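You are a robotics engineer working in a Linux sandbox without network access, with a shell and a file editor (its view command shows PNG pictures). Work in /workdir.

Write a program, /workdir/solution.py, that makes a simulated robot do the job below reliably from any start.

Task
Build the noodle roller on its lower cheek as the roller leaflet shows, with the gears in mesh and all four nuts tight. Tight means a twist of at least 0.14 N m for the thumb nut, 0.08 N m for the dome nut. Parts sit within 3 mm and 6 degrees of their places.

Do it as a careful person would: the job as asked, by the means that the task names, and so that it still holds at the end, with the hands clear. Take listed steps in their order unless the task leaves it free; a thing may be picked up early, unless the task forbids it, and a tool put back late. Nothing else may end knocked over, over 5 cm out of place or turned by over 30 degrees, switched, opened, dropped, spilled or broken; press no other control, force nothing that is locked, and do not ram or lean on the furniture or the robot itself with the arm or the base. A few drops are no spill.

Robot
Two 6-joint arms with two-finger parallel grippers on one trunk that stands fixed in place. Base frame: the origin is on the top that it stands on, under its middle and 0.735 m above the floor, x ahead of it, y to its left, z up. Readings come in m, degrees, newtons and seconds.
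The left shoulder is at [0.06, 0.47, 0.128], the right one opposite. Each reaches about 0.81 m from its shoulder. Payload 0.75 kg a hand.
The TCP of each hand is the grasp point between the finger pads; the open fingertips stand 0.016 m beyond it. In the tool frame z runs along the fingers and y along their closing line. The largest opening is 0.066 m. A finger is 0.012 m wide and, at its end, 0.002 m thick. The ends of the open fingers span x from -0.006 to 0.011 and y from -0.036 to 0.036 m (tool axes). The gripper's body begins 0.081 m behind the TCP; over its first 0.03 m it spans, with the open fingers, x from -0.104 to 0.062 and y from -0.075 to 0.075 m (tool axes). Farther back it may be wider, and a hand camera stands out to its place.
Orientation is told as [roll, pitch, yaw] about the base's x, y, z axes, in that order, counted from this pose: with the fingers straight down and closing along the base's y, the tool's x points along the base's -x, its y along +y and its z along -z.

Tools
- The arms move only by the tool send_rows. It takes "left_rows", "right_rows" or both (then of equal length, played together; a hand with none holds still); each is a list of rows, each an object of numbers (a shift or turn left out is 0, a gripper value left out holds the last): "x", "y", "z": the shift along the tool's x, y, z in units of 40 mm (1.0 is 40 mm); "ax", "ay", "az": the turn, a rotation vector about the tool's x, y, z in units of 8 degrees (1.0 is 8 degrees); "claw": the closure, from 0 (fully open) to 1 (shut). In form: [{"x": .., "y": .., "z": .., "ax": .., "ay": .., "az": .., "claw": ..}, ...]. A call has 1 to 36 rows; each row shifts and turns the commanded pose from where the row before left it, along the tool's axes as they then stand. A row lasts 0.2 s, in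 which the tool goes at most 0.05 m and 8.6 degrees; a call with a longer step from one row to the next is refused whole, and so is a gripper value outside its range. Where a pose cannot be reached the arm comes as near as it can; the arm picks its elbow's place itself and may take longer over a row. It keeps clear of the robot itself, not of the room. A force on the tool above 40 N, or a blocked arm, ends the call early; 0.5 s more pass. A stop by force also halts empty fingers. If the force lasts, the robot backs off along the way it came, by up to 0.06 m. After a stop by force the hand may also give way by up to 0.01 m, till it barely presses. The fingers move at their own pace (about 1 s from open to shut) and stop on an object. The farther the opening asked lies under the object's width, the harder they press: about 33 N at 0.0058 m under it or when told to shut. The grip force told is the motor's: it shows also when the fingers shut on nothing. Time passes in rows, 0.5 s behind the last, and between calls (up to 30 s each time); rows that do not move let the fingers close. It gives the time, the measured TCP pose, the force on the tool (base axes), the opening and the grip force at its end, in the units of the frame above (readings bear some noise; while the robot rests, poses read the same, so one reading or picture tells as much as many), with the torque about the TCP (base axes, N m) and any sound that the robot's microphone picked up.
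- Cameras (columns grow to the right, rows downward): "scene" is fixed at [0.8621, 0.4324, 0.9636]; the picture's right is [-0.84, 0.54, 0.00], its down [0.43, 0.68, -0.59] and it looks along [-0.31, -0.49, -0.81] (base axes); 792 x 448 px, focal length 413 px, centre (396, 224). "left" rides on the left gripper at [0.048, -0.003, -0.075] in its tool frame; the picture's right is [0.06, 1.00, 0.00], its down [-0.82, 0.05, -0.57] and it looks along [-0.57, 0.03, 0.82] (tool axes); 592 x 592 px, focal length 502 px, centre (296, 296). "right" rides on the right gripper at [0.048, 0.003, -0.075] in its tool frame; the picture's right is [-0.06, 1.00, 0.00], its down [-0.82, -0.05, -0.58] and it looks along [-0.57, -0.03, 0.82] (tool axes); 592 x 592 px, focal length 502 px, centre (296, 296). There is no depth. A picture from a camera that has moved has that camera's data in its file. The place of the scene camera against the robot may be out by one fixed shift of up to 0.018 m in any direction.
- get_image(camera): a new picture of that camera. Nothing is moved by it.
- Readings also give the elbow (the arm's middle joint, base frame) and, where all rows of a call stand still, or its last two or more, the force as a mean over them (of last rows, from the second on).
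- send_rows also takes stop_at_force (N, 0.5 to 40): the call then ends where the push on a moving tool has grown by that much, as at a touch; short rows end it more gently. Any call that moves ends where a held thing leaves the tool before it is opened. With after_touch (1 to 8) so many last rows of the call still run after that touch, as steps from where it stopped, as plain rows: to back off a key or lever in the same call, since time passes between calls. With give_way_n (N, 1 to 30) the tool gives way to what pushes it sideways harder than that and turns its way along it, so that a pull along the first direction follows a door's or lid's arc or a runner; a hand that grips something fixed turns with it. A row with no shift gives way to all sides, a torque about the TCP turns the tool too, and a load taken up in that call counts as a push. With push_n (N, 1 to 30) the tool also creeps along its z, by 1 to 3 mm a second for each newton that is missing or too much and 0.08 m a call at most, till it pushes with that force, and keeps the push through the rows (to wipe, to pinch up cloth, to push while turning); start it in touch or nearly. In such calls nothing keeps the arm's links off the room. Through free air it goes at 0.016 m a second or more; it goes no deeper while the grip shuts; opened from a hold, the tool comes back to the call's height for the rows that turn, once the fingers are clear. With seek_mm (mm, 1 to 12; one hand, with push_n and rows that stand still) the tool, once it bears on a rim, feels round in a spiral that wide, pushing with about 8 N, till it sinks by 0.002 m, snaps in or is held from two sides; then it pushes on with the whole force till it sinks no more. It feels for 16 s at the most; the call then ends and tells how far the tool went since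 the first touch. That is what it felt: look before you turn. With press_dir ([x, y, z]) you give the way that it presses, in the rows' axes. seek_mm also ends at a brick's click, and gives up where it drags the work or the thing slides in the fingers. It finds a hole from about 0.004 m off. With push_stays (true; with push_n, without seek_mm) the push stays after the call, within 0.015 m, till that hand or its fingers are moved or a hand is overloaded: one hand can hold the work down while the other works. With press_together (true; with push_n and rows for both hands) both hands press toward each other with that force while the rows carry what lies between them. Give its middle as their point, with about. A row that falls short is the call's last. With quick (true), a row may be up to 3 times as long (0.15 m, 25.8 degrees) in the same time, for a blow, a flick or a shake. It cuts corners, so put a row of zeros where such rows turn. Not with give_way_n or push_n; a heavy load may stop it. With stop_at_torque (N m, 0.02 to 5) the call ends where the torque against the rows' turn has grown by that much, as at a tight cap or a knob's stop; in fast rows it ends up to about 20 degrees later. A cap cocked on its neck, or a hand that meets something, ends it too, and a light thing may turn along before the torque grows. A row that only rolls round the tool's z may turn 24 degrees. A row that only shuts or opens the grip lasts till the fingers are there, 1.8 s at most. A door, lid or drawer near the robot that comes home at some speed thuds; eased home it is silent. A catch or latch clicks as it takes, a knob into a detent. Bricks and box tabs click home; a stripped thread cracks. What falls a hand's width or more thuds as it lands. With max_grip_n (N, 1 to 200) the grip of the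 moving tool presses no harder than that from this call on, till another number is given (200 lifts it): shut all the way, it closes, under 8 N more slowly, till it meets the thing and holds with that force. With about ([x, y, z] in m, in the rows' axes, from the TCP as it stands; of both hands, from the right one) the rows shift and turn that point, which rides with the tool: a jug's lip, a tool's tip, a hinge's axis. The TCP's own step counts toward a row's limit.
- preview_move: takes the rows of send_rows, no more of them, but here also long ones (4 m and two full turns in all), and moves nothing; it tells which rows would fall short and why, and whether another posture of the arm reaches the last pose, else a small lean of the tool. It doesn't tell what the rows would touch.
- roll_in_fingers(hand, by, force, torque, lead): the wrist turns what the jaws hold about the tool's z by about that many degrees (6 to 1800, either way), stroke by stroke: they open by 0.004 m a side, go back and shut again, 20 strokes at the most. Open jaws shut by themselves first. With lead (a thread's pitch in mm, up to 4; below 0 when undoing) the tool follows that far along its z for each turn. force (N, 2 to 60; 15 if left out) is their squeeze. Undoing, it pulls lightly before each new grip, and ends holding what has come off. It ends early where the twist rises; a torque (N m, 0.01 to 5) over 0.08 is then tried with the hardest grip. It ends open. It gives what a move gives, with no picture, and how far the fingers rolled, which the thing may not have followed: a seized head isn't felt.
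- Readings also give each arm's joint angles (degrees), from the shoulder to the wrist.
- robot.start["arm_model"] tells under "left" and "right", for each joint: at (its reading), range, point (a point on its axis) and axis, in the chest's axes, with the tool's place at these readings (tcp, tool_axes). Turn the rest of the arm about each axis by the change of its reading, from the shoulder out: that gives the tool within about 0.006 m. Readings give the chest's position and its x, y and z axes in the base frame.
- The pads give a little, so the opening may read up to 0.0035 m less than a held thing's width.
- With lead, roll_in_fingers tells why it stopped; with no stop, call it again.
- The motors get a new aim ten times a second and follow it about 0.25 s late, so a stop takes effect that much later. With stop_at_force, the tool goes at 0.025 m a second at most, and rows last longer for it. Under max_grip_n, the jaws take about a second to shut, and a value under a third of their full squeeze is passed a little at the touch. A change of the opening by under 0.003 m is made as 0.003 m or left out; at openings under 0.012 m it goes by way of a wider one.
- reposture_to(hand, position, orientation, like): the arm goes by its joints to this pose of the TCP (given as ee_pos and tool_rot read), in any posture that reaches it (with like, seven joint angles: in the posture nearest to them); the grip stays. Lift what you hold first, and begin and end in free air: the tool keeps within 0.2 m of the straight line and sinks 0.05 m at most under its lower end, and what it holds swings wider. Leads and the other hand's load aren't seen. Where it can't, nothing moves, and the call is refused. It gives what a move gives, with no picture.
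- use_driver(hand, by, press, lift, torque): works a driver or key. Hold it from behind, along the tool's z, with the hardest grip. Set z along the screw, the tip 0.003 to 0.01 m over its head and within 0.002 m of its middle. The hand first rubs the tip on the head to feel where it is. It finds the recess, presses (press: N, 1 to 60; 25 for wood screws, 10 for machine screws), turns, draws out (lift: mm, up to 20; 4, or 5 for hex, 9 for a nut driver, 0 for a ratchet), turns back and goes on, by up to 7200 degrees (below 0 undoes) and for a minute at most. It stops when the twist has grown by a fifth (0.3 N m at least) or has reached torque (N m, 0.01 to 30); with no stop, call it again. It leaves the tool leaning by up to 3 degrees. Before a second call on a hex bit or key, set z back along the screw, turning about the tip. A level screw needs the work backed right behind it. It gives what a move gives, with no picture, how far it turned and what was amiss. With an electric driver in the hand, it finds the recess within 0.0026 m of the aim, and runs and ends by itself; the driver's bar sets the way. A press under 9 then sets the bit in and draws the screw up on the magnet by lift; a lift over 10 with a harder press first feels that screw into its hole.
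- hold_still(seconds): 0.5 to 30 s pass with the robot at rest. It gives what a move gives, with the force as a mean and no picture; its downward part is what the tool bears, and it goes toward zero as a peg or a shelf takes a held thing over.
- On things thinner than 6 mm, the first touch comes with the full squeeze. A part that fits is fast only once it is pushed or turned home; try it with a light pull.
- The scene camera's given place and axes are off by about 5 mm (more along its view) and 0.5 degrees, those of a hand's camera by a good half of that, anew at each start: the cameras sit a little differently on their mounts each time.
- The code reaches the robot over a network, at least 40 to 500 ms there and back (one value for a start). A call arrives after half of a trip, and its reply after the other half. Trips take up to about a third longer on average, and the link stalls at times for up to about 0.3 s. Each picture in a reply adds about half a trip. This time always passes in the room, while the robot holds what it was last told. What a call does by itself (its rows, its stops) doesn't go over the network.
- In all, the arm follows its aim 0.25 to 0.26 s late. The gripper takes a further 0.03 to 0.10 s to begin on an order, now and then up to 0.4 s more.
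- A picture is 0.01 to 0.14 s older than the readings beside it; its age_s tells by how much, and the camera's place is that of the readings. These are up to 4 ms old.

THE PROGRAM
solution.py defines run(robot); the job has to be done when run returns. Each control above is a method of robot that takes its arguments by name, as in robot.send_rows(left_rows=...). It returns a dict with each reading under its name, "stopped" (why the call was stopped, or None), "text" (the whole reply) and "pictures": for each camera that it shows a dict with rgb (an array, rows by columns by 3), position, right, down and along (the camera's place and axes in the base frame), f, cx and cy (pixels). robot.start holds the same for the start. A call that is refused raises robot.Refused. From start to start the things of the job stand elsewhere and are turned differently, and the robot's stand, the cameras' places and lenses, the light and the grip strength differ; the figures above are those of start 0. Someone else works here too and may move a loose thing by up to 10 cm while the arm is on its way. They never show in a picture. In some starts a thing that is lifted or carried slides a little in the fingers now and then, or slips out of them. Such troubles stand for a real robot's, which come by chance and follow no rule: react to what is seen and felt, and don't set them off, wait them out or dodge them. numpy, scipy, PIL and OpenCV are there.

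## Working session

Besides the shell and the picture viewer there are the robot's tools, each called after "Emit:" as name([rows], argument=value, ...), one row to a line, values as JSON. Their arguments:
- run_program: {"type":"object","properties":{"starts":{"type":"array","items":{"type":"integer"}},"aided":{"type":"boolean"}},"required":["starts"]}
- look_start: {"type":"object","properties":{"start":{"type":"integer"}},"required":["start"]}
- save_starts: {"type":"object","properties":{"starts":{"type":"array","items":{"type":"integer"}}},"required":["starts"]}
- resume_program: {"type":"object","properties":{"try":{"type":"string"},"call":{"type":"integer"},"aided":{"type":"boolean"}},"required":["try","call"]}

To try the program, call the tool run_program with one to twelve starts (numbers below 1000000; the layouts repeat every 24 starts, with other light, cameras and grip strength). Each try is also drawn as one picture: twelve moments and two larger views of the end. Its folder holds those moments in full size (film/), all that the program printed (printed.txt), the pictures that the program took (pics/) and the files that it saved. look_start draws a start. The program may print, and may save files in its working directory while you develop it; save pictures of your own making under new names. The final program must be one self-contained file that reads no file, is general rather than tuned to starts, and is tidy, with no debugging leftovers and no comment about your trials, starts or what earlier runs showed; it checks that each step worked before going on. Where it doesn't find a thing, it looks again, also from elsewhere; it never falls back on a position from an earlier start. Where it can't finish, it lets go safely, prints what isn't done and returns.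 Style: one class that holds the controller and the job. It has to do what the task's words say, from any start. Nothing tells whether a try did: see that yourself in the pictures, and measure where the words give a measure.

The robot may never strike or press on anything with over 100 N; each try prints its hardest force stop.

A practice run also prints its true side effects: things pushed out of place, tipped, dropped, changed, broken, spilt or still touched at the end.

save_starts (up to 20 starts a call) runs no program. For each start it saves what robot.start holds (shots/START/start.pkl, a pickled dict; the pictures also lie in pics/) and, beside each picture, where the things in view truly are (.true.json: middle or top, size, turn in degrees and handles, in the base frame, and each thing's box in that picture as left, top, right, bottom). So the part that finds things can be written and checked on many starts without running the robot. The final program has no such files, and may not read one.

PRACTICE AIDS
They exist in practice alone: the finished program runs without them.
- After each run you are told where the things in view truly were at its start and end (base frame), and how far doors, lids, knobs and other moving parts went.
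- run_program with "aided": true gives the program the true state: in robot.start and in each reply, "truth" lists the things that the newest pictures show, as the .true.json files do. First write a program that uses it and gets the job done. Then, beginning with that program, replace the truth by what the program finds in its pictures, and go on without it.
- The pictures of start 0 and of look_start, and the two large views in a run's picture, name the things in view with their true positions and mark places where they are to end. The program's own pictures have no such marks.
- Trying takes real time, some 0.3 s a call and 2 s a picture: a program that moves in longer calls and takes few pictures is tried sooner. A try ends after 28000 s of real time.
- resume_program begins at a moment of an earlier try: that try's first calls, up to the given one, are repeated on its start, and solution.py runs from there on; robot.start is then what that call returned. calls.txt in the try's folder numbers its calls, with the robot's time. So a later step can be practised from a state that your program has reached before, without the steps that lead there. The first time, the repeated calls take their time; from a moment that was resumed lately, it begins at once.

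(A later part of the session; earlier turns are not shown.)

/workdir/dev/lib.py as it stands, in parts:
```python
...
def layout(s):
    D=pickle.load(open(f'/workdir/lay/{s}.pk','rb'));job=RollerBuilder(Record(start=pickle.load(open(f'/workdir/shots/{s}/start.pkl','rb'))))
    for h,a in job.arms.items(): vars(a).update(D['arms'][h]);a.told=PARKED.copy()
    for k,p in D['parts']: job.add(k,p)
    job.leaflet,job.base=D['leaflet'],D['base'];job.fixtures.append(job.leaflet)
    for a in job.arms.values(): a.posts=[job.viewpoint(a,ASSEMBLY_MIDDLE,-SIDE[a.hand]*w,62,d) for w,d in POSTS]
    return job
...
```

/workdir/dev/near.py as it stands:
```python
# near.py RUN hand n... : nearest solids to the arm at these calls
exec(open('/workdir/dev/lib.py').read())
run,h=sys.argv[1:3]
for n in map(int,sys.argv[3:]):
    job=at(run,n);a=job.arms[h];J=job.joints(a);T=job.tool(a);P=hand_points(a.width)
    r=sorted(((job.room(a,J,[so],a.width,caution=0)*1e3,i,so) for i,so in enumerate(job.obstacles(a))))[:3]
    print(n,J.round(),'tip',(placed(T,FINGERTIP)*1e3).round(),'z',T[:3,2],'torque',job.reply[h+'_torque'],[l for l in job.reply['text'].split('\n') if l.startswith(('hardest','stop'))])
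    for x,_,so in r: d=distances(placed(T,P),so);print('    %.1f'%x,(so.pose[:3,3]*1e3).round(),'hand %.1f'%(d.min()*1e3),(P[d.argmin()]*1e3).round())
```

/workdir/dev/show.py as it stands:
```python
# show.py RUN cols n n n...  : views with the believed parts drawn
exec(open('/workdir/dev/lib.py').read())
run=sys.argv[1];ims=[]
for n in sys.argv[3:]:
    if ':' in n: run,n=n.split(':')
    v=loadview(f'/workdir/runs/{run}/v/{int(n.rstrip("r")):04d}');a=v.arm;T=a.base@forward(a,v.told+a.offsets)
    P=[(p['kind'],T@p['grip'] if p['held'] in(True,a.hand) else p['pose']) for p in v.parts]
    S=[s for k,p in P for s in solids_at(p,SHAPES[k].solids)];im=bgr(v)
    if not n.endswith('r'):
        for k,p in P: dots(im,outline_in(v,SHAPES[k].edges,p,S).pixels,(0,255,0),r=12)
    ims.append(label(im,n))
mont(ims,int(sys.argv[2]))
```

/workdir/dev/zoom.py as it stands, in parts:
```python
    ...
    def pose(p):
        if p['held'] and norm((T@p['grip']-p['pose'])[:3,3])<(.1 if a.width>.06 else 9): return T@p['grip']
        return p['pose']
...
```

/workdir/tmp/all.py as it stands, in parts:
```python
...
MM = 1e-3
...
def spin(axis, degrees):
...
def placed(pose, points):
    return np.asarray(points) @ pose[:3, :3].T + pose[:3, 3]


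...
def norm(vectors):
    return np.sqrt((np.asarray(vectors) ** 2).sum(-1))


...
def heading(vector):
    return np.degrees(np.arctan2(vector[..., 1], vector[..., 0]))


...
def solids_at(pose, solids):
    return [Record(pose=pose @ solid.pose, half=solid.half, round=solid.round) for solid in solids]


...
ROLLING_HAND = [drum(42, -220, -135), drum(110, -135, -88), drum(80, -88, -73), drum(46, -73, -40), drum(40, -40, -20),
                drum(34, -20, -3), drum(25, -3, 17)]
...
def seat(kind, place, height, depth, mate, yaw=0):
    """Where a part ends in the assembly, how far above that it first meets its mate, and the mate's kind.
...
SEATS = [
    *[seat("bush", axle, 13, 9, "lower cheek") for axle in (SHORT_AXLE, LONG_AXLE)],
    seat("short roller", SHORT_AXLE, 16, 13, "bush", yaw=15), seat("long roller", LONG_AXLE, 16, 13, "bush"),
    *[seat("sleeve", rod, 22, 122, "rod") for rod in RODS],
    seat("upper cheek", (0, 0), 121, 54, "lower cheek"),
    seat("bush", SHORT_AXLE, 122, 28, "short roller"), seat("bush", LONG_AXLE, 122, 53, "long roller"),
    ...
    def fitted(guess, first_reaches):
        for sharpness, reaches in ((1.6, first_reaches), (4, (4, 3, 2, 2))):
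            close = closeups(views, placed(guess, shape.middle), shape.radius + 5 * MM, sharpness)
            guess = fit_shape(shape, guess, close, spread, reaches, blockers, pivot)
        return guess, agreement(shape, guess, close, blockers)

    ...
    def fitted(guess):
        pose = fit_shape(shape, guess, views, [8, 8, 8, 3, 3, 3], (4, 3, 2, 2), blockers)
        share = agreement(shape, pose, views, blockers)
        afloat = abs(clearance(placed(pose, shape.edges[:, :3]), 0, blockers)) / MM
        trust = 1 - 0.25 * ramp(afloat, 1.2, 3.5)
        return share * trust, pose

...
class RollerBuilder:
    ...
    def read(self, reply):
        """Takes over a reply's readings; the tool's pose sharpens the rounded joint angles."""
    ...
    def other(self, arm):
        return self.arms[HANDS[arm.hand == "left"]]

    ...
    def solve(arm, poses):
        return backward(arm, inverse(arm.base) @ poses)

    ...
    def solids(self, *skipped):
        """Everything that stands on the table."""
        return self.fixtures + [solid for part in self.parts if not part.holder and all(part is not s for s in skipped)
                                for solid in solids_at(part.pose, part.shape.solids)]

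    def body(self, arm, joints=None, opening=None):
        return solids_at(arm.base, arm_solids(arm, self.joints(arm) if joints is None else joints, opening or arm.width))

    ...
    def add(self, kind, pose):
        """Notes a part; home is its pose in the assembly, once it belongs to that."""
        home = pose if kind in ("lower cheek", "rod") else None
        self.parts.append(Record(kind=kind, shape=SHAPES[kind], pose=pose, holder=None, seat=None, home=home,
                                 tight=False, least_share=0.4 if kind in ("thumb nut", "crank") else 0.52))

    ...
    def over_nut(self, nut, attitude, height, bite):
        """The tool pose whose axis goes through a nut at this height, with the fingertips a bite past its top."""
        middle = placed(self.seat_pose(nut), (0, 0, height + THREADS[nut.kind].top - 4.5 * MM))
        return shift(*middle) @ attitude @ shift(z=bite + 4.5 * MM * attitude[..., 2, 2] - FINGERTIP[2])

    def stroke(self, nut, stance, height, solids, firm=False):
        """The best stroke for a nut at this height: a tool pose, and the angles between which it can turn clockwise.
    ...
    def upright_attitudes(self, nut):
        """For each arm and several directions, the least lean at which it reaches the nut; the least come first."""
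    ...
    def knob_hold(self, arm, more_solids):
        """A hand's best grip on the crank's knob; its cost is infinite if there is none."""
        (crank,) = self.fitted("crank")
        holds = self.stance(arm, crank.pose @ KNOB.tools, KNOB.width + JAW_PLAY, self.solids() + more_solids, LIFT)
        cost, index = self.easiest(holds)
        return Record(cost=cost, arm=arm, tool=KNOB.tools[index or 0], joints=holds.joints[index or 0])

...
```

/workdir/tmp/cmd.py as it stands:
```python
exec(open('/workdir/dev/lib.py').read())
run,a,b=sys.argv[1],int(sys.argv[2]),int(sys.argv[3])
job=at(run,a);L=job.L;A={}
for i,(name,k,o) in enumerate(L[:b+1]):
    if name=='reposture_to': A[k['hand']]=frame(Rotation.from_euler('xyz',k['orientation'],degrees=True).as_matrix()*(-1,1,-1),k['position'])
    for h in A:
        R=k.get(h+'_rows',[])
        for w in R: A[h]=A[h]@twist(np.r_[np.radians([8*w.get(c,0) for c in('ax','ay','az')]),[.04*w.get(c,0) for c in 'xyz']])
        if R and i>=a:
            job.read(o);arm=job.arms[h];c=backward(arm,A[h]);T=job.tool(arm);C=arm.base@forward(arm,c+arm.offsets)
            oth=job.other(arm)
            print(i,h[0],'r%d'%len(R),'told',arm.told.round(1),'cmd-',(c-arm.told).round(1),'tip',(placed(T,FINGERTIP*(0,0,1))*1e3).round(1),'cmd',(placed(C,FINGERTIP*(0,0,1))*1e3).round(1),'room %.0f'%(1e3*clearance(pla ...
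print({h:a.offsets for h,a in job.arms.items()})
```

```bash
cd /workdir; sed -n '/CHECK dome/,$p' runs/024_start50/log.txt | grep -v -E ' see | low ' | cut -c1-110 | awk '/ roll /{r=r" "$4"/"$NF; next} / twist /{t=t" "$4; w=$0; next} {if(r)print "   rolls"r; if(t)print "   twists"t, substr(w,length(w)-26); r="";t=""; print}' | cut -c1-200 | head -100
```

```text
[1021 1768s] CHECK dome nut
[1025 1779s] pick dome nut left L-35 c4  [0.31 1.02 0.  ] 0.70
[1031 1785s] grip dome nut [ 0.05  0.25 -0.    2.68  0.11 -0.96] 0.65 0.0209
[1035 1790s] grip dome nut [ 0.   -2.31 -0.   -1.79 -0.16  0.73] 0.57 0.0209
[1045 1803s] seated dome nut [0.33 0.34 5.85] yaw 0.0
[1045 1803s] CHECK screw
[1045 1803s] screw left 44 c161
[1051 1842s] height [ 0.4  -0.09  5.93] was 5.9
[1059 1858s] height [0.11 0.35 6.24] was 5.9
[1067 1871s] stroke -23 11 bite 7.0 q3 36 rise 1.0
   rolls T203/-3.52] T170/-0.18] T118/0.79] T200/2.69] T202/2.46] T215/2.63] T147/]
[1077 1895s] height [-0.64  0.37  5.07] was 5.7
[1083 1905s] stroke -23 5 bite 7.0 q3 38 rise 2.0
   rolls T180/1.66] T189/0.37] T167/4.41] T129/1.84]
[1090 1917s] height [-0.05 -0.19  5.3 ] was 4.8
[1091 1920s] stroke -23 5 bite 7.0 q3 37 rise 3.0
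   rolls T195/0.25] T155/-2.13] T170/-2.26] T122/-1.95] T156/-1.42] T174/-0.08] T185/1.18] T211/-0.18] T182/-0.71] T193/-3.32] T178/-3.24]
[1105 1957s] height [-0.86  0.13  4.43] was 4.7
[1106 1960s] stroke -23 5 bite 7.0 q3 37 rise 1.9
   rolls T150/-2.17] T206/-2.29] T132/-1.68] T211/-2.33] T165/-1.49] T153/] T133/-1.46] T167/0.13] T186/0.69] T139/-2.54] T180/-2.01] T113/] T240/] T172/] T191/-0.73] T177/2.81]
[1125 2018s] height [-0.25 -0.4   3.8 ] was 3.5
[1128 2024s] stroke -23 0 bite 7.0 q3 37 rise 1.4
   rolls T121/5.43] T7/3.25]
[1133 2030s] height [-0.58  0.07  4.83] was 3.7
[1135 2035s] stroke -23 5 bite 7.0 q3 38 rise 3.0
   rolls T146/0.58] T188/0.37] T175/] T225/-0.41] T193/-0.91] T221/-1.58] T84/-2.16] T213/] T174/-0.03] T202/1.92] T169/0.46] T187/-1.79] T144/-1.27] T205/-0.05] T202/-3.05] T177/-2.02]
[1154 2084s] height [-0.76  0.1   3.38] was 3.9
[1155 2087s] stroke -11 0 bite 5.5 q3 37 rise 2.5
   rolls T94/-2.38] T134/] T65/-0.77] T30/-2.04] T135/-1.75] T72/-2.17] T82/1.24] T146/1.15] T98/1.26] T158/2.57] T83/4.44]
[1169 2112s] height [ 0.13 -0.02  3.53] was 3.1
[1174 2121s] stroke -23 0 bite 7.0 q3 38 rise 2.5
   rolls T66/-1.87] T114/-0.16] T137/-0.27] T141/-1.33] T9/-1.52] T-72/] T85/-0.43] T108/-1.85] T68/] T102/-2.04] T94/-0.36] T122/] T119/] T184/] T-44/-1.69] T152/3.56]
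[1193 2165s] height [-0.17 -0.54  2.71] was 2.8
[1196 2171s] stroke -11 0 bite 5.5 q3 37 rise 1.8
   rolls T-14/-1.21] T82/-2.54] T54/-1.62] T124/-2.28] T63/-3.42] T104/1.39] T78/-0.23] T96/] T147/-3.31] T76/1.24] T106/1.15] T155/-3.31] T106/-2.69]
[1212 2202s] height [-0.32 -0.11  3.04] was 2.4
[1214 2207s] stroke -11 0 bite 5.5 q3 38 rise 0.6
   rolls T135/0.61] T97/0.17] T4/-0.53] T56/0.57] T118/-0.27] T122/1.13] T3/3.47] T130/2.92]
[1225 2226s] height [ 0.19 -0.13  3.32] was 2.9
[1226 2230s] stroke -11 0 bite 5.5 q3 37 rise 1.4
   rolls T48/1.86] T115/1.79] T49/0.53] T124/0.94] T211/] T173/] T187/-0.51] T85/1.05] T152/1.91] T138/-2.37] T124/] T99/1.48] T45/2.15] T115/5.33]
[1243 2263s] height [ 0.14 -0.3   2.85] was 3.0
[1245 2267s] stroke -11 0 bite 5.5 q3 37 rise 2.8
   rolls T138/-2.29] T121/-2.67] T79/-2.96] T114/-2.63] T87/1.84] T91/1.87] T111/1.81] T110/] T69/-0.03] T134/1.32] T115/1.55] T120/0.94] T122/0.83] T125/0.07] T166/1.65] T187/-1.52]
[1264 2304s] height [-0.08 -0.12  3.06] was 2.5
[1265 2308s] stroke -11 0 bite 5.5 q3 37 rise 2.8
   rolls T118/-2.35] T57/-1.82] T121/] T173/-2.91] T124/-2.88] T57/-2.59] T166/-3.01] T144/-3.23]
[1276 2326s] height [-0.41  0.17  2.9 ] was 2.9
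[1277 2329s] stroke -11 0 bite 5.5 q3 38 rise 0.7
   rolls T112/0.31] T68/-0.03] T64/-2.62] T156/] T202/2.16] T-38/1.63] T86/1.97] T109/1.05] T110/4.99]
[1289 2351s] height [-0.32 -0.18  2.64] was 2.7
[1291 2356s] stroke -11 0 bite 5.5 q3 37 rise 1.5
   rolls T73/-1.67] T92/-0.45] T144/1.16] T98/0.88] T113/0.81] T-57/2.89] T127/2.36] T103/2.21] T187/2.86] T95/1.17] T154/2.62] T144/-1.79] T15/-1.69] T106/-1.46] T95/] T101/-0.85]
[1310 2392s] height [-0.35 -0.07  2.96] was 2.3
[1310 2392s] TROUBLE the dome nut does not come tight
[1311 2395s] CHECK screw
[1311 2395s] screw left 32 c123
[1317 2439s] height [-0.17  0.2   2.79] was 3.0
[1327 2454s] height [-0.18 -0.15  2.72] was 2.8
[1334 2465s] stroke -17 11 bite 5.5 q3 38 rise 1.0
   rolls T177/-2.97] T190/-1.41] T142/-1.63] T211/-0.44] T109/0.74] T153/0.79] T197/-2.72] T191/] T162/-1.88] T195/-0.09] T178/0.89] T168/1.15] T147/] T157/-1.79] T193/] T146/0.61]
[1353 2507s] height [-0.8   0.57  2.22] was 1.6
[1354 2511s] stroke -23 0 bite 7.0 q3 37 rise 0.3
   rolls T70/0.68] T115/-2.55] T96/] T136/-1.32] T174/0.89] T120/] T152/1.92] T56/-0.99] T140/-0.94] T130/1.42] T158/-0.01] T145/-0.16] T151/0.04] T111/] T164/1.62] T79/0.69]
[1373 2547s] height [ 0.02 -0.16  1.5 ] was 1.3
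[1377 2554s] stroke -23 0 bite 7.0 q3 38 rise 0.3
   rolls T71/1.43] T59/0.04] T132/1.48] T121/3.78] T71/1.91] T173/2.36] T111/0.96] T77/-1.62] T106/-0.94] T81/0.33] T149/1.38] T147/2.73] T126/4.04]
[1393 2585s] height [-0.33 -0.11  0.59] was 0.8
[1394 2588s] stroke -23 0 bite 7.0 q3 38 rise 1.5
   rolls T84/-1.33] T142/-2.82] T17/-1.85] T144/-0.32] T102/] T94/-2.27] T102/-1.72] T128/] T97/0.18] T133/] T120/-2.84] T125/-1.73] T160/-1.98] T113/] T134/-2.64] T155/-0.81]
[1413 2627s] height [-0.58  0.24  0.07] was 0.0
[1415 2633s] stroke -18 6 bite 5.5 q3 48 rise 0.1
   twists 82 51 112 0 w20.9 [-0.68 -0.17 -0.03]
[1421 2640s] stroke -18 6 bite 5.5 q3 48 rise 0.1
   twists 47 35 31 0 w20.9 [-0.43  0.14 -0.03]
[1430 2652s] stroke -18 6 bite 5.5 q3 48 rise 0.1
   twists 18 28 65 0 w20.6 [-0.96  0.39  0.15]
[1436 2660s] stroke -18 6 bite 5.5 q3 48 rise 0.1
   twists 11 61 88 0 w20.6 [-0.3   0.47 -0.02]
[1443 2668s] stroke -17 11 bite 5.5 q3 37 rise 0.1
   rolls T97/] T149/] T182/-2.19] T123/-2.13] T166/-2.58] T156/-1.77]
[1452 2685s] height [-0.8   0.28 -0.62] was 0.0
[1453 2689s] stroke -18 6 bite 5.5 q3 48 rise -1.2
   twists 92 42 70 2 w20.9 [-0.17 -0.01 -0.08]
[1460 2698s] stroke -18 6 bite 5.5 q3 47 rise -1.2
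   twists 39 132 78 2 w20.9 [-0.29 -0.09 -0.27]
[1469 2710s] stroke -18 6 bite 5.5 q3 47 rise -1.2
   twists 68 64 163 2 w20.6 [-0.49  0.6  -0.14]
[1476 2719s] stroke -18 6 bite 5.5 q3 48 rise -1.2
   twists 81 180 211 101 2 w20.6 [ 0.35 -1.02  0.08]
[1484 2728s] stroke -17 11 bite 5.5 q3 36 rise -1.2
   rolls T206/-2.32] T224/] T245/-2.54] T165/-0.17] T207/]
[1492 2742s] height [-0.61 -0.01 -0.72] was 0.0
[1495 2748s] stroke -18 6 bite 5.5 q3 48 rise -2.0
   twists 89 85 186 183 180 5 w20.9 [-0.14 -0.66  0.2 ]
[1503 2758s] stroke -18 6 bite 5.5 q3 47 rise -2.0
   twists 120 168 114 70 184 5 w20.6 [-0.44  2.94 -0.27]
[1512 2768s] stroke -18 6 bite 5.5 q3 48 rise -2.0
   twists 115 225 281 169 5 w20.6 [ 0.36 -1.04  0.32]
[1524 2783s] stroke -18 6 bite 5.5 q3 48 rise -2.0
```

```bash
cd /workdir && for r in runs/023_* runs/024_*; do s=${r##*start}; echo "$s L$((s%24)): $(grep -E '\] screw (left|right)|DONE' $r/log.txt | awk '{printf "%s %s %s %s | ", $1,$4,$5,$6}')"; done | cut -c1-200; cat tmp/pl.py
```

```text
25 L1: 
27 L3: [409 right 20 c38 | [517 left 10 c23 | [623 right 0 c12 | [902 left 23 c44 | 
29 L5: 
31 L7: [435 left 14 c28 | [524 left 0 c13 | [614 right 10 c23 | [821 left 10 c34 | [966 left 10 c35 | [1037 left 10 c36 | [1087    | 
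33 L9: [406 right 15 c29 | [504 left 18 c33 | [599 right 0 c13 | [799 right 11 c33 | [803 right 11 c33 | [807 right 10 c37 | [811 right 16 c37 | [819 right 10 c37 | 
35 L11: [406 right 10 c23 | [501 left 7 c19 | [591 right 0 c12 | [870 right 10 c31 | [1075    | 
36 L12: [391 left 34 c90 | [615 left 10 c24 | [706 right 10 c23 | [935 left 37 c81 | 
38 L14: [390 left 10 c23 | [485 left 0 c12 | [626 left 10 c23 | [822 left 5 c29 | [900    | 
39 L15: [474 right 16 c34 | [575 left 10 c23 | [694 right 0 c12 | [927 right 10 c29 | [1029    | 
40 L16: [439 left 20 c43 | [537 left 6 c18 | [620 right 10 c23 | [808 left 10 c36 | [934    | 
41 L17: [480 left 10 c24 | [568 left 0 c12 | [662 right 10 c23 | [853 left 10 c29 | [978    | 
42 L18: [459 right 10 c23 | [551 left 10 c24 | [639 right 0 c12 | [840 right 10 c30 | [844 right 10 c29 | [848 right 10 c34 | [978    | 
43 L19: [469 right 11 c25 | [571 left 10 c23 | [669 right 0 c12 | [886 right 10 c33 | [1024    | 
44 L20: [402 left 17 c32 | [494 left 4 c16 | [578 right 13 c26 | [762 left 13 c60 | [889    | 
45 L21: [462 right 22 c49 | [590 left 10 c23 | [699 right 7 c20 | 
46 L22: 
47 L23: [392 right 20 c42 | [488 left 10 c23 | [575 right 7 c19 | [912 left 25 c50 | [1123    | 
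48 L0: [473 right 25 c51 | [649 left 21 c46 | [811 right 9 c22 | [1142 right 27 c49 | 
50 L2: [418 left 44 c103 | [748 left 15 c29 | [872 right 10 c23 | [1045 left 44 c161 | [1311 left 32 c123 | [1555    | 
52 L4: [500 left 11 c25 | [597 left 0 c12 | [692 right 10 c23 | [909 left 10 c33 | [1044    | 
54 L6: [451 left 28 c56 | [618 left 10 c23 | [711 right 1 c14 | [963 right 18 c41 | [1135    | 
56 L8: [461 right 35 c79 | [685 left 9 c22 | [804 right 10 c23 | 
58 L10: [423 right 10 c23 | [538 left 10 c23 | [634 right 0 c12 | [1171 right 7 c28 | [1344    | 
61 L13: [398 right 10 c23 | [493 left 10 c23 | [603 right 0 c12 | [775 right 10 c37 | [903    | 
# planning only: whole job with teleporting parts
exec(open('/workdir/dev/lib.py').read())
def plan_all(job,verbose=False):
    out=[]
    for st in SEATS:
        job.failures=[];steps=[]
        for k in range(6):
            t=time.time();plan=st.kind=='upper cheek' and job.rescue() or job.choose(st)
            if not plan: steps.append('NONE');out.append((st,steps));return out
            p=plan.part
            if plan.goal is not None:
                p.pose=plan.goal@plan.turn;steps.append('%s(%d,%d,t%d)c%d'%((p.kind+':')*(p.kind!=st.kind)+plan.arm.hand[0],*p.pose[:2,3]*1e3,tilt_of(p.pose),plan.cost));continue
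            p.turn=plan.turn;p.pose=p.home=job.seat_pose(p);steps.append('%sc%d'%(plan.arm.hand[0],plan.cost));break
        out.append((st,steps))
    return out
if __name__=='__main__':
  for s in map(int,sys.argv[1:]):
    job=layout(s);t=time.time()
    o=plan_all(job);print(s,dict(job.missing()),'%.0fs'%(time.time()-t),' | '.join(st.kind[:2]+' '+' '.join(x) for st,x in o),flush=True)
```

```bash
cd /workdir && cat > tmp/dome.py <<'E'
exec(open('/workdir/dev/lib.py').read())
def built(s):
    job=layout(s)
    for st in SEATS:
        p=next((p for p in job.parts if p.kind==st.kind and p.home is None),None)
        if p is None: job.add(st.kind,st.pose);p=job.parts[-1]
        p.seat,p.turn=st,np.eye(4);p.mate=min(job.fitted(st.mate), key=lambda mate: norm((mate.home - st.pose)[:3, 3]));p.pose=p.home=st.pose
    return job,p
if __name__=='__main__':
  for s in map(int,sys.argv[1:]):
    job,nut=built(s);(crank,)=job.fitted('crank');print('layout',s,[(placed(a.base,a.shoulder)*1e3).round() for a in job.arms.values()])
    for cost,arm,att in job.upright_attitudes(nut):
        row=[]
        for turn in (0,-20,20,-45,45):
            crank.pose=crank.seat.pose@spin('z',turn);best=(999,)
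            for roll in (180,0):
                st=Record(arm=arm,attitude=att@spin('z',roll));l,f=(job.stroke(nut,st,0,job.solids(nut),firm) for firm in (False,True))
                if l.worth*f.worth: best=min(best,(int(cost+20/l.worth+2/f.worth),int(l.length),int(f.length)))
            tool=job.over_nut(nut,att,0,8*MM);rolling=solids_at(tool,ROLLING_HAND)+job.body(arm,job.solve(arm,tool))[-1:]
            row.append('%s h%.0f'%(best,job.knob_hold(job.other(arm),rolling).cost))
        print('  ',arm.hand,'az %d lean %d'%(heading(-att[:3,2]),cost),' '.join(row),flush=True)
E
export OMP_NUM_THREADS=1; (python3 tmp/dome.py 2 1 > tmp/o1 2>&1 &  python3 tmp/dome.py 12 8 22 > tmp/o2 2>&1; wait); cat tmp/o1 tmp/o2 | cut -c1-170 | head -70
```

```text
Still running in the background as job /tmp/bash_jobs.1000/c1fbbac203c9 (pid 12434).
```

```bash
cd /workdir && cat tmp/o1 tmp/o2 | cut -c1-170 | head -70
```

```text
layout 2 [array([-407.,  512.,  127.]), array([-443., -425.,  126.])]
   right az -135 lean 23 (999,) hinf (999,) hinf (999,) hinf (999,) h3 (999,) hinf
   right az -150 lean 24 (63, 52, 6) hinf (64, 52, 6) hinf (63, 52, 6) hinf (66, 52, 6) h5 (74, 35, 6) hinf
   right az -120 lean 24 (92, 23, 9) hinf (92, 23, 9) h39 (84, 23, 9) hinf (59, 52, 9) h3 (58, 35, 9) hinf
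   right az -165 lean 27 (999,) hinf (999,) hinf (999,) hinf (999,) hinf (999,) hinf
   right az -105 lean 27 (69, 35, 24) hinf (59, 47, 24) h3 (68, 35, 24) hinf (49, 64, 24) h2 (56, 35, 21) hinf
   left az 129 lean 28 (64, 35, 42) hinf (51, 41, 42) hinf (999,) hinf (43, 64, 42) hinf (67, 35, 42) h2
   left az 114 lean 29 (146, 11, 18) hinf (102, 17, 18) hinf (146, 11, 18) h3 (50, 47, 33) hinf (49, 70, 33) h2
   left az 144 lean 29 (55, 41, 18) hinf (48, 52, 30) hinf (61, 41, 21) hinf (46, 58, 33) hinf (68, 35, 21) h3
   left az 99 lean 32 (88, 23, 24) h4 (74, 29, 24) hinf (74, 35, 24) h2 (74, 23, 18) hinf (55, 58, 27) h2
   left az 159 lean 32 (55, 47, 21) hinf (52, 52, 27) hinf (110, 17, 27) hinf (60, 35, 27) hinf (74, 29, 27) hinf
   right az 174 lean 37 (999,) hinf (999,) hinf (999,) hinf (999,) hinf (999,) hinf
   right az -85 lean 37 (999,) h2 (999,) h2 (999,) hinf (999,) h1 (999,) hinf
   left az 79 lean 45 (159, 11, 27) h2 (159, 11, 27) h3 (74, 47, 27) h1 (104, 29, 6) hinf (67, 47, 27) h1
   left az 179 lean 45 (110, 23, 3) hinf (999,) hinf (999,) hinf (999,) hinf (999,) hinf
layout 1 [array([-433.,  485.,  129.]), array([-425., -457.,  129.])]
   right az -132 lean 25 (58, 41, 27) hinf (84, 23, 27) hinf (45, 52, 21) hinf (57, 47, 27) h3 (42, 64, 24) hinf
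   right az -147 lean 26 (49, 47, 21) hinf (56, 47, 12) hinf (43, 64, 24) hinf (64, 41, 12) h3 (43, 64, 24) hinf
   right az -117 lean 26 (85, 23, 30) hinf (85, 23, 30) h4 (54, 47, 30) hinf (44, 82, 30) h2 (43, 58, 30) hinf
   left az 132 lean 27 (58, 41, 42) hinf (48, 47, 42) hinf (84, 23, 42) hinf (42, 64, 36) hinf (57, 47, 42) h3
   left az 117 lean 28 (107, 17, 21) hinf (65, 35, 33) hinf (107, 17, 21) h4 (47, 52, 33) hinf (48, 70, 33) h2
   left az 147 lean 28 (53, 41, 21) hinf (45, 58, 33) hinf (57, 41, 21) hinf (45, 58, 33) hinf (67, 35, 21) h3
   right az -162 lean 29 (54, 58, 21) hinf (68, 35, 21) hinf (54, 58, 21) hinf (69, 35, 21) hinf (67, 35, 21) hinf
   right az -102 lean 29 (78, 29, 27) h41 (70, 35, 27) h2 (70, 29, 24) hinf (49, 70, 27) h2 (57, 35, 27) hinf
   left az 102 lean 31 (86, 23, 27) h8 (73, 29, 27) hinf (72, 35, 27) h2 (59, 35, 27) hinf (51, 70, 27) h2
   left az 162 lean 31 (50, 58, 24) hinf (50, 58, 24) hinf (61, 35, 24) hinf (56, 41, 24) hinf (67, 35, 24) hinf
   right az 177 lean 41 (999,) hinf (999,) hinf (999,) hinf (999,) hinf (999,) hinf
   right az -82 lean 41 (118, 17, 27) h2 (70, 47, 27) h1 (118, 17, 27) h4 (63, 47, 27) h1 (117, 23, 6) hinf
   left az 82 lean 44 (158, 11, 27) h2 (158, 11, 27) h3 (73, 47, 27) h1 (160, 17, 3) hinf (66, 47, 27) h1
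   left az -177 lean 44 (999,) hinf (999,) hinf (999,) hinf (999,) hinf (999,) hinf
layout 12 [array([-373.,  518.,  127.]), array([-435., -416.,  128.])]
   right az -135 lean 20 (999,) hinf (999,) h36 (999,) hinf (999,) h3 (999,) hinf
   right az -150 lean 21 (999,) hinf (999,) hinf (999,) hinf (999,) h6 (999,) hinf
   right az -120 lean 21 (999,) hinf (999,) h7 (999,) hinf (999,) h3 (999,) hinf
   right az -165 lean 23 (999,) hinf (999,) hinf (999,) hinf (999,) hinf (999,) hinf
   right az -105 lean 23 (999,) h6 (999,) h3 (999,) hinf (999,) h2 (999,) hinf
   left az 126 lean 24 (81, 23, 42) hinf (43, 52, 39) hinf (81, 23, 42) hinf (39, 64, 42) hinf (49, 52, 42) h3
   left az 111 lean 25 (83, 23, 36) hinf (55, 41, 36) hinf (56, 47, 36) h3 (44, 52, 36) hinf (43, 82, 36) h2
   left az 141 lean 25 (48, 47, 21) hinf (42, 58, 33) hinf (53, 47, 21) hinf (41, 70, 36) hinf (59, 41, 21) h3
   left az 96 lean 27 (76, 29, 24) h4 (76, 29, 24) hinf (46, 82, 27) h2 (57, 41, 24) hinf (43, 82, 27) h2
   left az 156 lean 27 (46, 58, 27) hinf (44, 64, 27) hinf (54, 47, 27) hinf (47, 52, 27) hinf (60, 41, 27) h5
   right az 174 lean 32 (999,) hinf (999,) hinf (999,) hinf (999,) hinf (999,) hinf
   right az -85 lean 32 (999,) h3 (999,) h2 (999,) h6 (999,) h2 (999,) hinf
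   left az 76 lean 38 (79, 35, 27) h2 (82, 29, 27) h3 (61, 58, 24) h1 (78, 29, 12) hinf (56, 58, 27) h1
   left az 176 lean 38 (67, 35, 27) hinf (64, 52, 27) hinf (72, 41, 12) hinf (999,) hinf (999,) hinf
layout 8 [array([-386.,  453.,  127.]), array([-387., -491.,  127.])]
   left az 131 lean 13 (33, 94, 18) hinf (30, 94, 21) hinf (33, 94, 18) h36 (30, 76, 21) hinf (32, 94, 18) h4
   left az 116 lean 14 (31, 94, 33) hinf (31, 94, 27) hinf (30, 94, 33) h8 (30, 64, 33) hinf (29, 94, 33) h3
   left az 146 lean 14 (33, 88, 21) hinf (29, 70, 30) hinf (32, 94, 27) hinf (30, 64, 30) hinf (31, 94, 27) h6
   left az 101 lean 15 (36, 82, 24) h8 (36, 82, 24) hinf (33, 94, 24) h4 (35, 52, 24) hinf (31, 94, 24) h3
   left az 161 lean 15 (32, 64, 24) hinf (32, 64, 24) hinf (35, 58, 21) hinf (40, 41, 24) hinf (38, 64, 24) hinf
   left az 81 lean 22 (39, 88, 27) h4 (48, 58, 24) hinf (38, 88, 27) h3 (46, 41, 27) hinf (36, 94, 24) h2
   left az -178 lean 22 (35, 88, 24) hinf (39, 64, 24) hinf (37, 76, 24) hinf (44, 47, 24) hinf (43, 52, 24) hinf
   right az -127 lean 26 (84, 23, 36) hinf (84, 23, 36) hinf (47, 47, 36) hinf (57, 47, 36) h3 (42, 70, 36) hinf
   right az -142 lean 27 (52, 41, 30) hinf (57, 47, 18) hinf (45, 58, 27) hinf (63, 41, 18) h3 (44, 70, 30) hinf
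   right az -112 lean 27 (86, 23, 30) hinf (62, 41, 30) h3 (59, 41, 30) hinf (45, 82, 30) h2 (46, 52, 30) hinf
   right az -157 lean 30 (51, 52, 21) hinf (68, 35, 27) hinf (48, 58, 27) hinf (68, 35, 27) h5 (52, 47, 27) hinf
   right az -97 lean 30 (79, 29, 27) h4 (71, 35, 27) h2 (79, 29, 27) hinf (48, 70, 27) h2 (71, 23, 21) hinf
   right az -177 lean 43 (94, 23, 6) hinf (999,) hinf (999,) hinf (999,) hinf (999,) hinf
   right az -77 lean 43 (157, 11, 27) h2 (70, 47, 27) h1 (157, 11, 27) h3 (65, 47, 27) h1 (97, 29, 9) hinf
layout 22 [array([-370.,  404.,  128.]), array([-319., -534.,  127.])]
   left az 133 lean 10 (24, 94, 48) hinf (25, 94, 45) hinf (24, 94, 48) h10 (24, 70, 48) hinf (24, 94, 48) h5
   left az 118 lean 10 (25, 94, 48) hinf (26, 94, 48) hinf (25, 94, 48) h7 (24, 70, 48) hinf (24, 94, 48) h4
   left az 148 lean 10 (26, 94, 39) hinf (25, 76, 48) hinf (25, 94, 48) hinf (24, 70, 48) hinf (25, 94, 48) h34
   left az 103 lean 10 (25, 94, 48) hinf (25, 94, 48) hinf (24, 94, 48) h5 (26, 94, 39) hinf (24, 94, 48) h4
   left az 163 lean 10 (24, 70, 48) hinf (25, 64, 45) hinf (26, 64, 39) hinf (26, 94, 42) hinf (25, 94, 48) hinf
   left az 83 lean 11 (24, 94, 48) h7 (25, 94, 48) hinf (24, 94, 48) h4 (25, 94, 48) hinf (23, 94, 48) h4
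   left az -176 lean 11 (22, 88, 48) hinf (25, 70, 48) hinf (23, 82, 48) hinf (25, 94, 48) hinf (26, 88, 48) hinf
   right az -120 lean 26 (83, 23, 42) hinf (83, 23, 42) hinf (54, 47, 36) hinf (43, 82, 42) h2 (42, 58, 42) hinf
   right az -135 lean 27 (57, 41, 18) hinf (58, 41, 18) hinf (47, 52, 33) hinf (58, 47, 33) h3 (44, 70, 33) hinf
```

```bash
cd /workdir && kill -- -$(cat /tmp/bash_jobs.1000/c1fbbac203c9/pid) 2>/dev/null; grep -h 'crank off' runs/024_*/log.txt | tr '\n' ' '; echo; grep -l 'crank off' runs/024_*/log.txt | while read f; do n=$(grep -c 'crank off' $f); [ $n -gt 1 ] && echo $f && sed -n '/crank off/,$p' $f | cut -c1-170; done | head -40
```

```text
[1007 1939s] crank off 5.4 [1024 1965s] crank off 1.7 [857 1703s] crank off 3.6 [875 1733s] crank off 3.1 [889 1751s] crank off 1.7 [1123 2051s] crank off 2.7 [1555 2823s] crank off 2.1 [1026 2145s] crank off 4.7 [1044 2184s] crank off 1.5 [1117 2168s] crank off 6.4 [1135 2197s] crank off -0.2 [1308 2414s] crank off 20.0 [1326 2442s] crank off 5.8 [1344 2474s] crank off 1.2 [903 1975s] crank off -0.5 
runs/024_start43/log.txt
[1007 1939s] crank off 5.4
[1013 1952s] see [ 0.18 -0.16  0.   -0.28  0.18  0.28] 0.78 A [ 0.29 -0.1   0.52 -0.46 -0.38 -0.35] O [-0.18  0.31  0.1 ] M [ 0.79 -0.  ]
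[1013 1952s] height [-0.45  0.46 -0.34] was 0.0
[1024 1965s] see [ 0.07 -0.26 -0.   -0.33  0.19  0.38] 0.78 A [ 0.19 -0.16  0.43 -0.81 -0.16 -0.4 ] O [-0.47  0.49  0.14] M [0.29 0.75]
[1024 1965s] height [-0.14  0.01 -0.38] was 0.0
[1024 1965s] crank off 1.7
[1024 1965s] DONE
[1024 1965s] CHECK end
runs/024_start44/log.txt
[857 1703s] crank off 3.6
[863 1718s] see [-0.08  0.08  0.    0.24  0.17  1.13] 0.76 A [-0.25  0.1   0.18  1.06  0.35  0.65] O [0.19 0.31 0.86] M [-0.52  0.79]
[863 1718s] height [ 0.02 -0.98 -0.53] was 0.0
[875 1733s] see [-0.13 -0.02  0.    0.11  0.01 -0.1 ] 0.73 A [-0.22 -0.04  0.12  0.85  0.04 -0.37] O [ 0.04 -0.09 -0.14] M [-0.92  0.21]
[875 1733s] height [ 0.9   0.93 -1.22] was 0.0
[875 1733s] crank off 3.1
[879 1739s] see [-0.07 -0.01  0.    0.3   0.01  0.28] 0.75 A [-0.2  -0.15  0.11  1.26  0.04  0.04] O [ 0.46 -0.09  0.26] M [-1.01 -0.08]
[879 1739s] height [ 0.18 -0.35 -0.62] was 0.0
[889 1751s] see [-0.12 -0.06 -0.    0.21  0.06 -0.07] 0.75 A [-0.22 -0.09  0.12  1.18  0.09 -0.37] O [ 0.32 -0.08 -0.1 ] M [-0.82 -0.07]
[889 1751s] height [ 0.31 -0.06 -0.72] was 0.0
[889 1751s] crank off 1.7
[889 1751s] DONE
[889 1751s] CHECK end
runs/024_start52/log.txt
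[1026 2145s] crank off 4.7
[1032 2165s] see [ 0.    0.    0.    0.   -0.02 -0.02] 0.72 A [-0.11  0.53 -0.22 -0.49 -0.93 -0.39] O [-0.95 -0.12 -0.28] M [ 0.29 -0.11]
[1032 2165s] height [ 0.65  1.22 -1.29] was 0.0
[1044 2184s] see [-0.11  0.04  0.    0.2  -0.08 -0.49] 0.69 A [-0.05  0.   -0.09 -0.18 -0.67  0.01] O [-0.51  0.12  0.16] M [-0.7   0.37]
[1044 2184s] height [ 0.55 -0.21 -1.3 ] was 0.0
[1044 2184s] crank off 1.5
[1044 2184s] DONE
[1044 2184s] CHECK end
runs/024_start54/log.txt
[1117 2168s] crank off 6.4
[1123 2182s] see [ 0.11  0.13  0.    0.02 -0.05 -0.03] 0.70 A [ 0.23 -0.22  1.16 -0.44  0.62 -0.46] O [0.19 1.1  0.08] M [-0.76  0.02]
[1123 2182s] height [ 0.64  0.18 -0.69] was 0.0
[1135 2197s] see [ 0.25  0.13  0.   -0.09  0.15  0.04] 0.75 A [ 0.03 -0.2   1.24 -0.9   0.94 -0.76] O [-0.62  1.03 -0.29] M [-0.55  0.15]
[1135 2197s] height [ 0.3   0.1  -0.51] was 0.0
[1135 2197s] crank off -0.2
[1135 2197s] DONE
```

```bash
cd /workdir && p(){ echo "== $1"; awk -v a=$2 -v b=$3 '{n=substr($1,2)+0} n>=a && n<=b' runs/024_start$1/log.txt | cut -c1-165 | head -${4:-16}; }; p 45 395 440; p 52 135 165; p 44 196 222; p 54 890 963 24; p 46 185 215
```

```text
== 45
[395 672s]  low 8 0 0.0 [-0.39  0.03 28.51]
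[396 673s]  low 8 0 0.0 [ 0.65 -0.05 19.96]
[397 675s]  low 8 0 0.0 [ 1.35 -1.82 16.97]
[398 678s]  low 2 2 1.3 [-0.45  0.97  8.2 ]
[399 679s]  low 8 0 0.0 [-0.25  0.03  0.29]
[404 683s] see [ 0.2  -0.28  0.    0.82 -0.02 -0.61] 0.78 A [ 0.09  0.16  0.43 -1.01 -1.   -1.11] O [-0.71 -1.07 -0.92] M [-0.14  0.26]
[404 683s] seated bush [ 0.06  0.02 -0.03] yaw -0.2
[404 683s] CHECK thumb nut
[409 698s] pick thumb nut left L42 c4  [-0.45  0.04 -0.01] 0.61
[417 706s] grip thumb nut [-0.02  7.46 -0.   -2.02  0.09 -3.78] 0.71 0.0252
[418 710s] TROUBLE the left arm cannot go there
[421 712s] grip thumb nut [-0.01  0.01  0.   -0.02  0.04  0.1 ] 0.69 0.0252
[436 734s] confirm thumb nut [-0.2  -0.37  0.36  1.09  2.64  1.41] 0.66
== 52
[137 269s] grip bush [-0.03 -1.5   0.   -0.06  0.03  0.11] 0.85 0.0234
[141 278s] grip bush [ 0.   -1.92  0.    0.23 -0.08 -0.86] 0.80 0.0234
[141 278s] see [-0.03  0.32 -0.   -0.04  0.03  0.39] 0.85 A [-0.09 -0.22 -0.46  0.38 -0.84  0.33] O [-0.17 -1.04  0.27] M [0.11 0.04]
[144 285s] TROUBLE the right hand has come down on something
[148 300s] grip bush [-0.02 -0.7   0.    0.07 -0.03 -0.34] 0.81 0.0234
[163 326s] confirm bush [ 1.3  -1.76 -0.15  1.88  0.83  0.8 ] 0.88
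== 44
[203 358s] grip sleeve [ 0.22  0.09 -0.    0.56  0.05  0.24] 0.76 0.0144
[207 364s] ASSEMBLY 0.00 [ 0.3  -0.25  0.06 -1.13  0.97  0.03]
[207 364s] grip sleeve [-0.09  0.11  0.    0.25  0.    0.16] 0.79 0.0144
[207 364s] see [-0.   -0.05  0.   -0.11 -0.   -0.09] 0.79 A [-0.03 -0.07 -0.17 -0.46  0.04 -0.22] O [-0.  0.  0.] M [-0.05 -0.13]
[212 372s]  low 8 0 0.0 [  0.4    0.9  113.98]
[213 374s]  low 8 0 0.0 [  0.48   1.9  109.46]
[214 377s]  low 2 2 1.3 [-0.35 -0.95 99.07]
[215 379s]  low 30 0 0.0 [ 0.07 -0.21 69.42]
[216 381s]  low 30 0 0.0 [ 0.1   0.24 42.16]
[217 383s]  low 30 0 0.0 [-0.32 -1.34  7.99]
[218 386s]  low 30 0 0.0 [1.05 0.26 1.69]
[219 389s]  low 2 2 1.3 [0.43 0.4  0.61]
== 54
[894 1730s] grip crank [ 0.42 -0.04  0.57  3.04  0.18 -1.27] 0.64 0.0154
[894 1730s] see [ 0.24 -0.07  0.33  0.07 -0.02  0.  ] 0.65 A [ 0.03 -0.03  0.41  0.7   0.68 -0.17] O [0.16 0.3  0.12] M [-0.33 -0.05]
[897 1734s] grip crank [ 0.24  0.46  0.69  0.21 -0.19 -0.11] 0.62 0.0154
[897 1734s] see [ 0.1  -0.26  0.48  0.05 -0.02 -0.04] 0.62 A [ 0.06 -0.03  0.42  0.64  0.8  -0.  ] O [0.14 0.47 0.28] M [-0.32  0.07]
[902 1745s]  low 8 0 0.0 [-1.48  0.71 20.08]
[903 1747s]  low 8 0 0.0 [-0.01  0.69 10.22]
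[904 1748s]  low 8 0 0.0 [-0.08  1.41  0.68]
[909 1752s] see [-0.33 -0.22  0.04 -0.09  0.09  0.19] 0.67 A [-0.06  0.03  0.31  0.5   0.38  0.01] O [0.05 0.04 0.3 ] M [-0.87 -0.13]
[909 1752s] seated crank [0.86 0.14 0.12] yaw 2.1
[909 1752s] CHECK dome nut
[914 1770s] pick dome nut left L132 c24 stage [-0.17 -0.32  0.01] 0.55
[925 1781s] grip dome nut [ -0.08   7.29  -0.01  -5.6   -0.09 -13.69] 0.34 0.0212
[925 1781s] TROUBLE the dome nut is not seen in the fingers
[926 1783s]   !! send_rows ['stopped in row 1 (left hand): the held thing left the tool; the commanded pose is now the measured one']
[926 1783s] TROUBLE the left arm reported: stopped in row 1 (left hand): the held thing left the tool; the commanded pose is now the measured one
[937 1802s] confirm dome nut [ -7.5  -30.01  -0.01 -14.55 -19.52  -8.73] 0.24
[937 1802s] detect dome nut 0.78 [162.  396.   11.4]
[941 1812s] pick dome nut left L36 c5  [-0.12 -0.36 -0.02] 0.64
[949 1820s] grip dome nut [-0.02  1.03 -0.   -0.84  0.17 -1.43] 0.78 0.0205
[954 1832s] grip dome nut [ 0.07  1.5  -0.    0.51 -0.1   1.74] 0.76 0.0205
[954 1832s] see [ 0.02  0.37 -0.   -0.05 -0.01 -0.21] 0.79 A [ 0.01 -0.29  0.48  0.73  0.55 -0.16] O [ 0.15 -0.03 -0.23] M [-0.39 -0.  ]
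[958 1840s]  low 8 0 0.0 [ 0.2  -0.3   6.12]
[963 1845s] see [-0.24  0.09  0.    0.   -0.02 -0.32] 0.75 A [-0.22 -0.26  0.4   0.91  0.53  0.03] O [ 0.34 -0.05 -0.  ] M [-0.65  0.41]
[963 1845s] seated dome nut [ 0.32 -0.3   5.19] yaw -0.0
== 46
[185 346s]  low 2 2 1.3 [ 2.06  0.26 12.79]
[186 349s]  low 2 4 1.3 [ 1.12  0.07 12.64]
[189 351s] grip long roller [-0.08 -3.62  3.98  0.14  0.02  0.68] 0.68 0.0113
[189 351s] see [ 0.06  0.01  1.79  0.03 -0.07 -0.11] 0.71 A [ 0.   -0.12  0.18 -0.92 -1.16 -0.28] O [-0.06 -0.16 -0.33] M [ 0.12 -0.16]
[192 355s] grip long roller [ 0.08 -0.13 -4.74 -0.02 -0.06  0.02] 0.71 0.0113
[192 355s] see [-0.03 -0.   -0.32 -0.09 -0.03 -0.15] 0.75 A [ 0.09 -0.    0.29 -0.61 -0.85 -0.43] O [ 0.21  0.17 -0.5 ] M [ 0.07 -0.1 ]
[195 358s] grip long roller [-0.06 -0.26  3.51 -0.02  0.18  0.13] 0.70 0.0113
[195 358s] see [ 0.03  0.1   1.37  0.06 -0.07  0.03] 0.70 A [ 0.06 -0.06  0.14 -0.76 -1.53 -0.12] O [ 0.1  -0.56 -0.18] M [ 0.26 -0.17]
[198 362s] grip long roller [ 0.02 -0.08  0.99  0.07 -0.02 -0.01] 0.68 0.0113
[198 362s] see [-0.03  0.09  0.9  -0.11 -0.04 -0.06] 0.68 A [ 0.03 -0.01  0.39 -0.37 -1.45 -0.29] O [ 0.42 -0.39 -0.29] M [ 0.15 -0.19]
[198 362s] TROUBLE the long roller has shifted too far in the fingers
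[204 389s] grip long roller [-0.05  0.06 -2.71  0.04  0.03 -0.  ] 0.75 0.0113
[209 395s]  low 8 0 0.0 [0.84 0.01 9.08]
[210 397s]  low 8 0 0.0 [ 0.53 -0.42  0.28]
```

```bash
cd /workdir && python3 tmp/cmd.py 024_start52 138 147 | cut -c1-170; python3 dev/near.py 024_start52 right 144 | cut -c1-200; awk '{n=substr($1,2)+0} n>=120 && n<=137' runs/024_start52/log.txt | cut -c1-150 | tail -3; python3 dev/show.py 024_start52 2 140 141
```

```text
138 r r27 told [  57.1   51.8   39.3   -3.3   73.2 -166.8] cmd- [ 0.2  0.1 -2.1  0.   0.4 -0.6] tip [-1.7 13.7 53.7] cmd [-0.9 20.1 65.5] room 53
139 r r5 told [  57.1   52.4   39.5   -3.8   72.2 -166.8] cmd- [-0.1  0.2 -1.6  0.2  0.5 -0. ] tip [ 0.2 15.2 48.1] cmd [ 2.9 18.2 55.1] room 47
142 r r5 told [  57.2   49.5   45.1   -4.6   66.2 -166.4] cmd- [-0.1  0.8 -1.   0.4  0.9  0.3] tip [ 3.7 17.8 51.4] cmd [ 3.3 17.3 47.2] room 51
143 r r5 told [  57.2   49.8   44.6   -4.8   66.6 -166.5] cmd- [-0.1  1.1 -0.5  0.6  0.9  0.5] tip [ 3.6 17.8 50.8] cmd [ 1.7 15.7 40.4] room 50
144 r r5 told [  57.1   49.8   44.5   -4.2   67.1 -166.9] cmd- [-0.5  1.4 -0.6  0.6  0.9  0.7] tip [ 2.3 16.9 50.6] cmd [ 3.9 12.6 37.5] room 50
145 r r1 told [  57.1   49.9   44.2   -4.2   67.4 -166.9] cmd- [-0.5  1.3 -0.4  0.6  0.6  0.7] tip [ 2.2 16.8 50.4] cmd [ 3.9 12.6 37.5] room 50
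146 r r36 told [ 26.3   3.5  78.5 -12.1  80.1  48.6] cmd- [-0.3 -1.2 -0.3 -0.2 -0.4  0.2] tip [  83.5 -350.9  265.7] cmd [  83.9 -353.7  277. ] room 100
147 r r20 told [ 14.2  27.5  83.9  14.4  56.3 132.6] cmd- [-0.2 -0.2 -1.1  0.4 -0.2  0.3] tip [ 159.7 -331.5   51.2] cmd [ 167.  -330.3   60. ] room 51
{'left': array([-0.84, -0.19, -0.73,  0.52,  2.66,  1.43]), 'right': array([ 0.7 ,  0.24, -0.16, -0.14, -0.64, -1.85])}
144 [  58.   50.   44.   -4.   66. -169.] tip [ 4. 19. 52.] z [ 0.22  0.25 -0.94] torque [-1.51, 0.05, 0.13] []
    9.6 [ -0. -64.  83.] hand 9.6 [-16.  49. -93.]
    15.0 [85.  0.  6.] hand 37.9 [ -2. -13.  16.]
    15.0 [  60. -250.   20.] hand 158.4 [-98.  27. -85.]
[121 224s] CHECK bush
[128 254s] pick bush right L15 c13  [-0.63 -0.22  0.01] 0.79
[137 269s] grip bush [-0.03 -1.5   0.   -0.06  0.03  0.11] 0.85 0.0234
```

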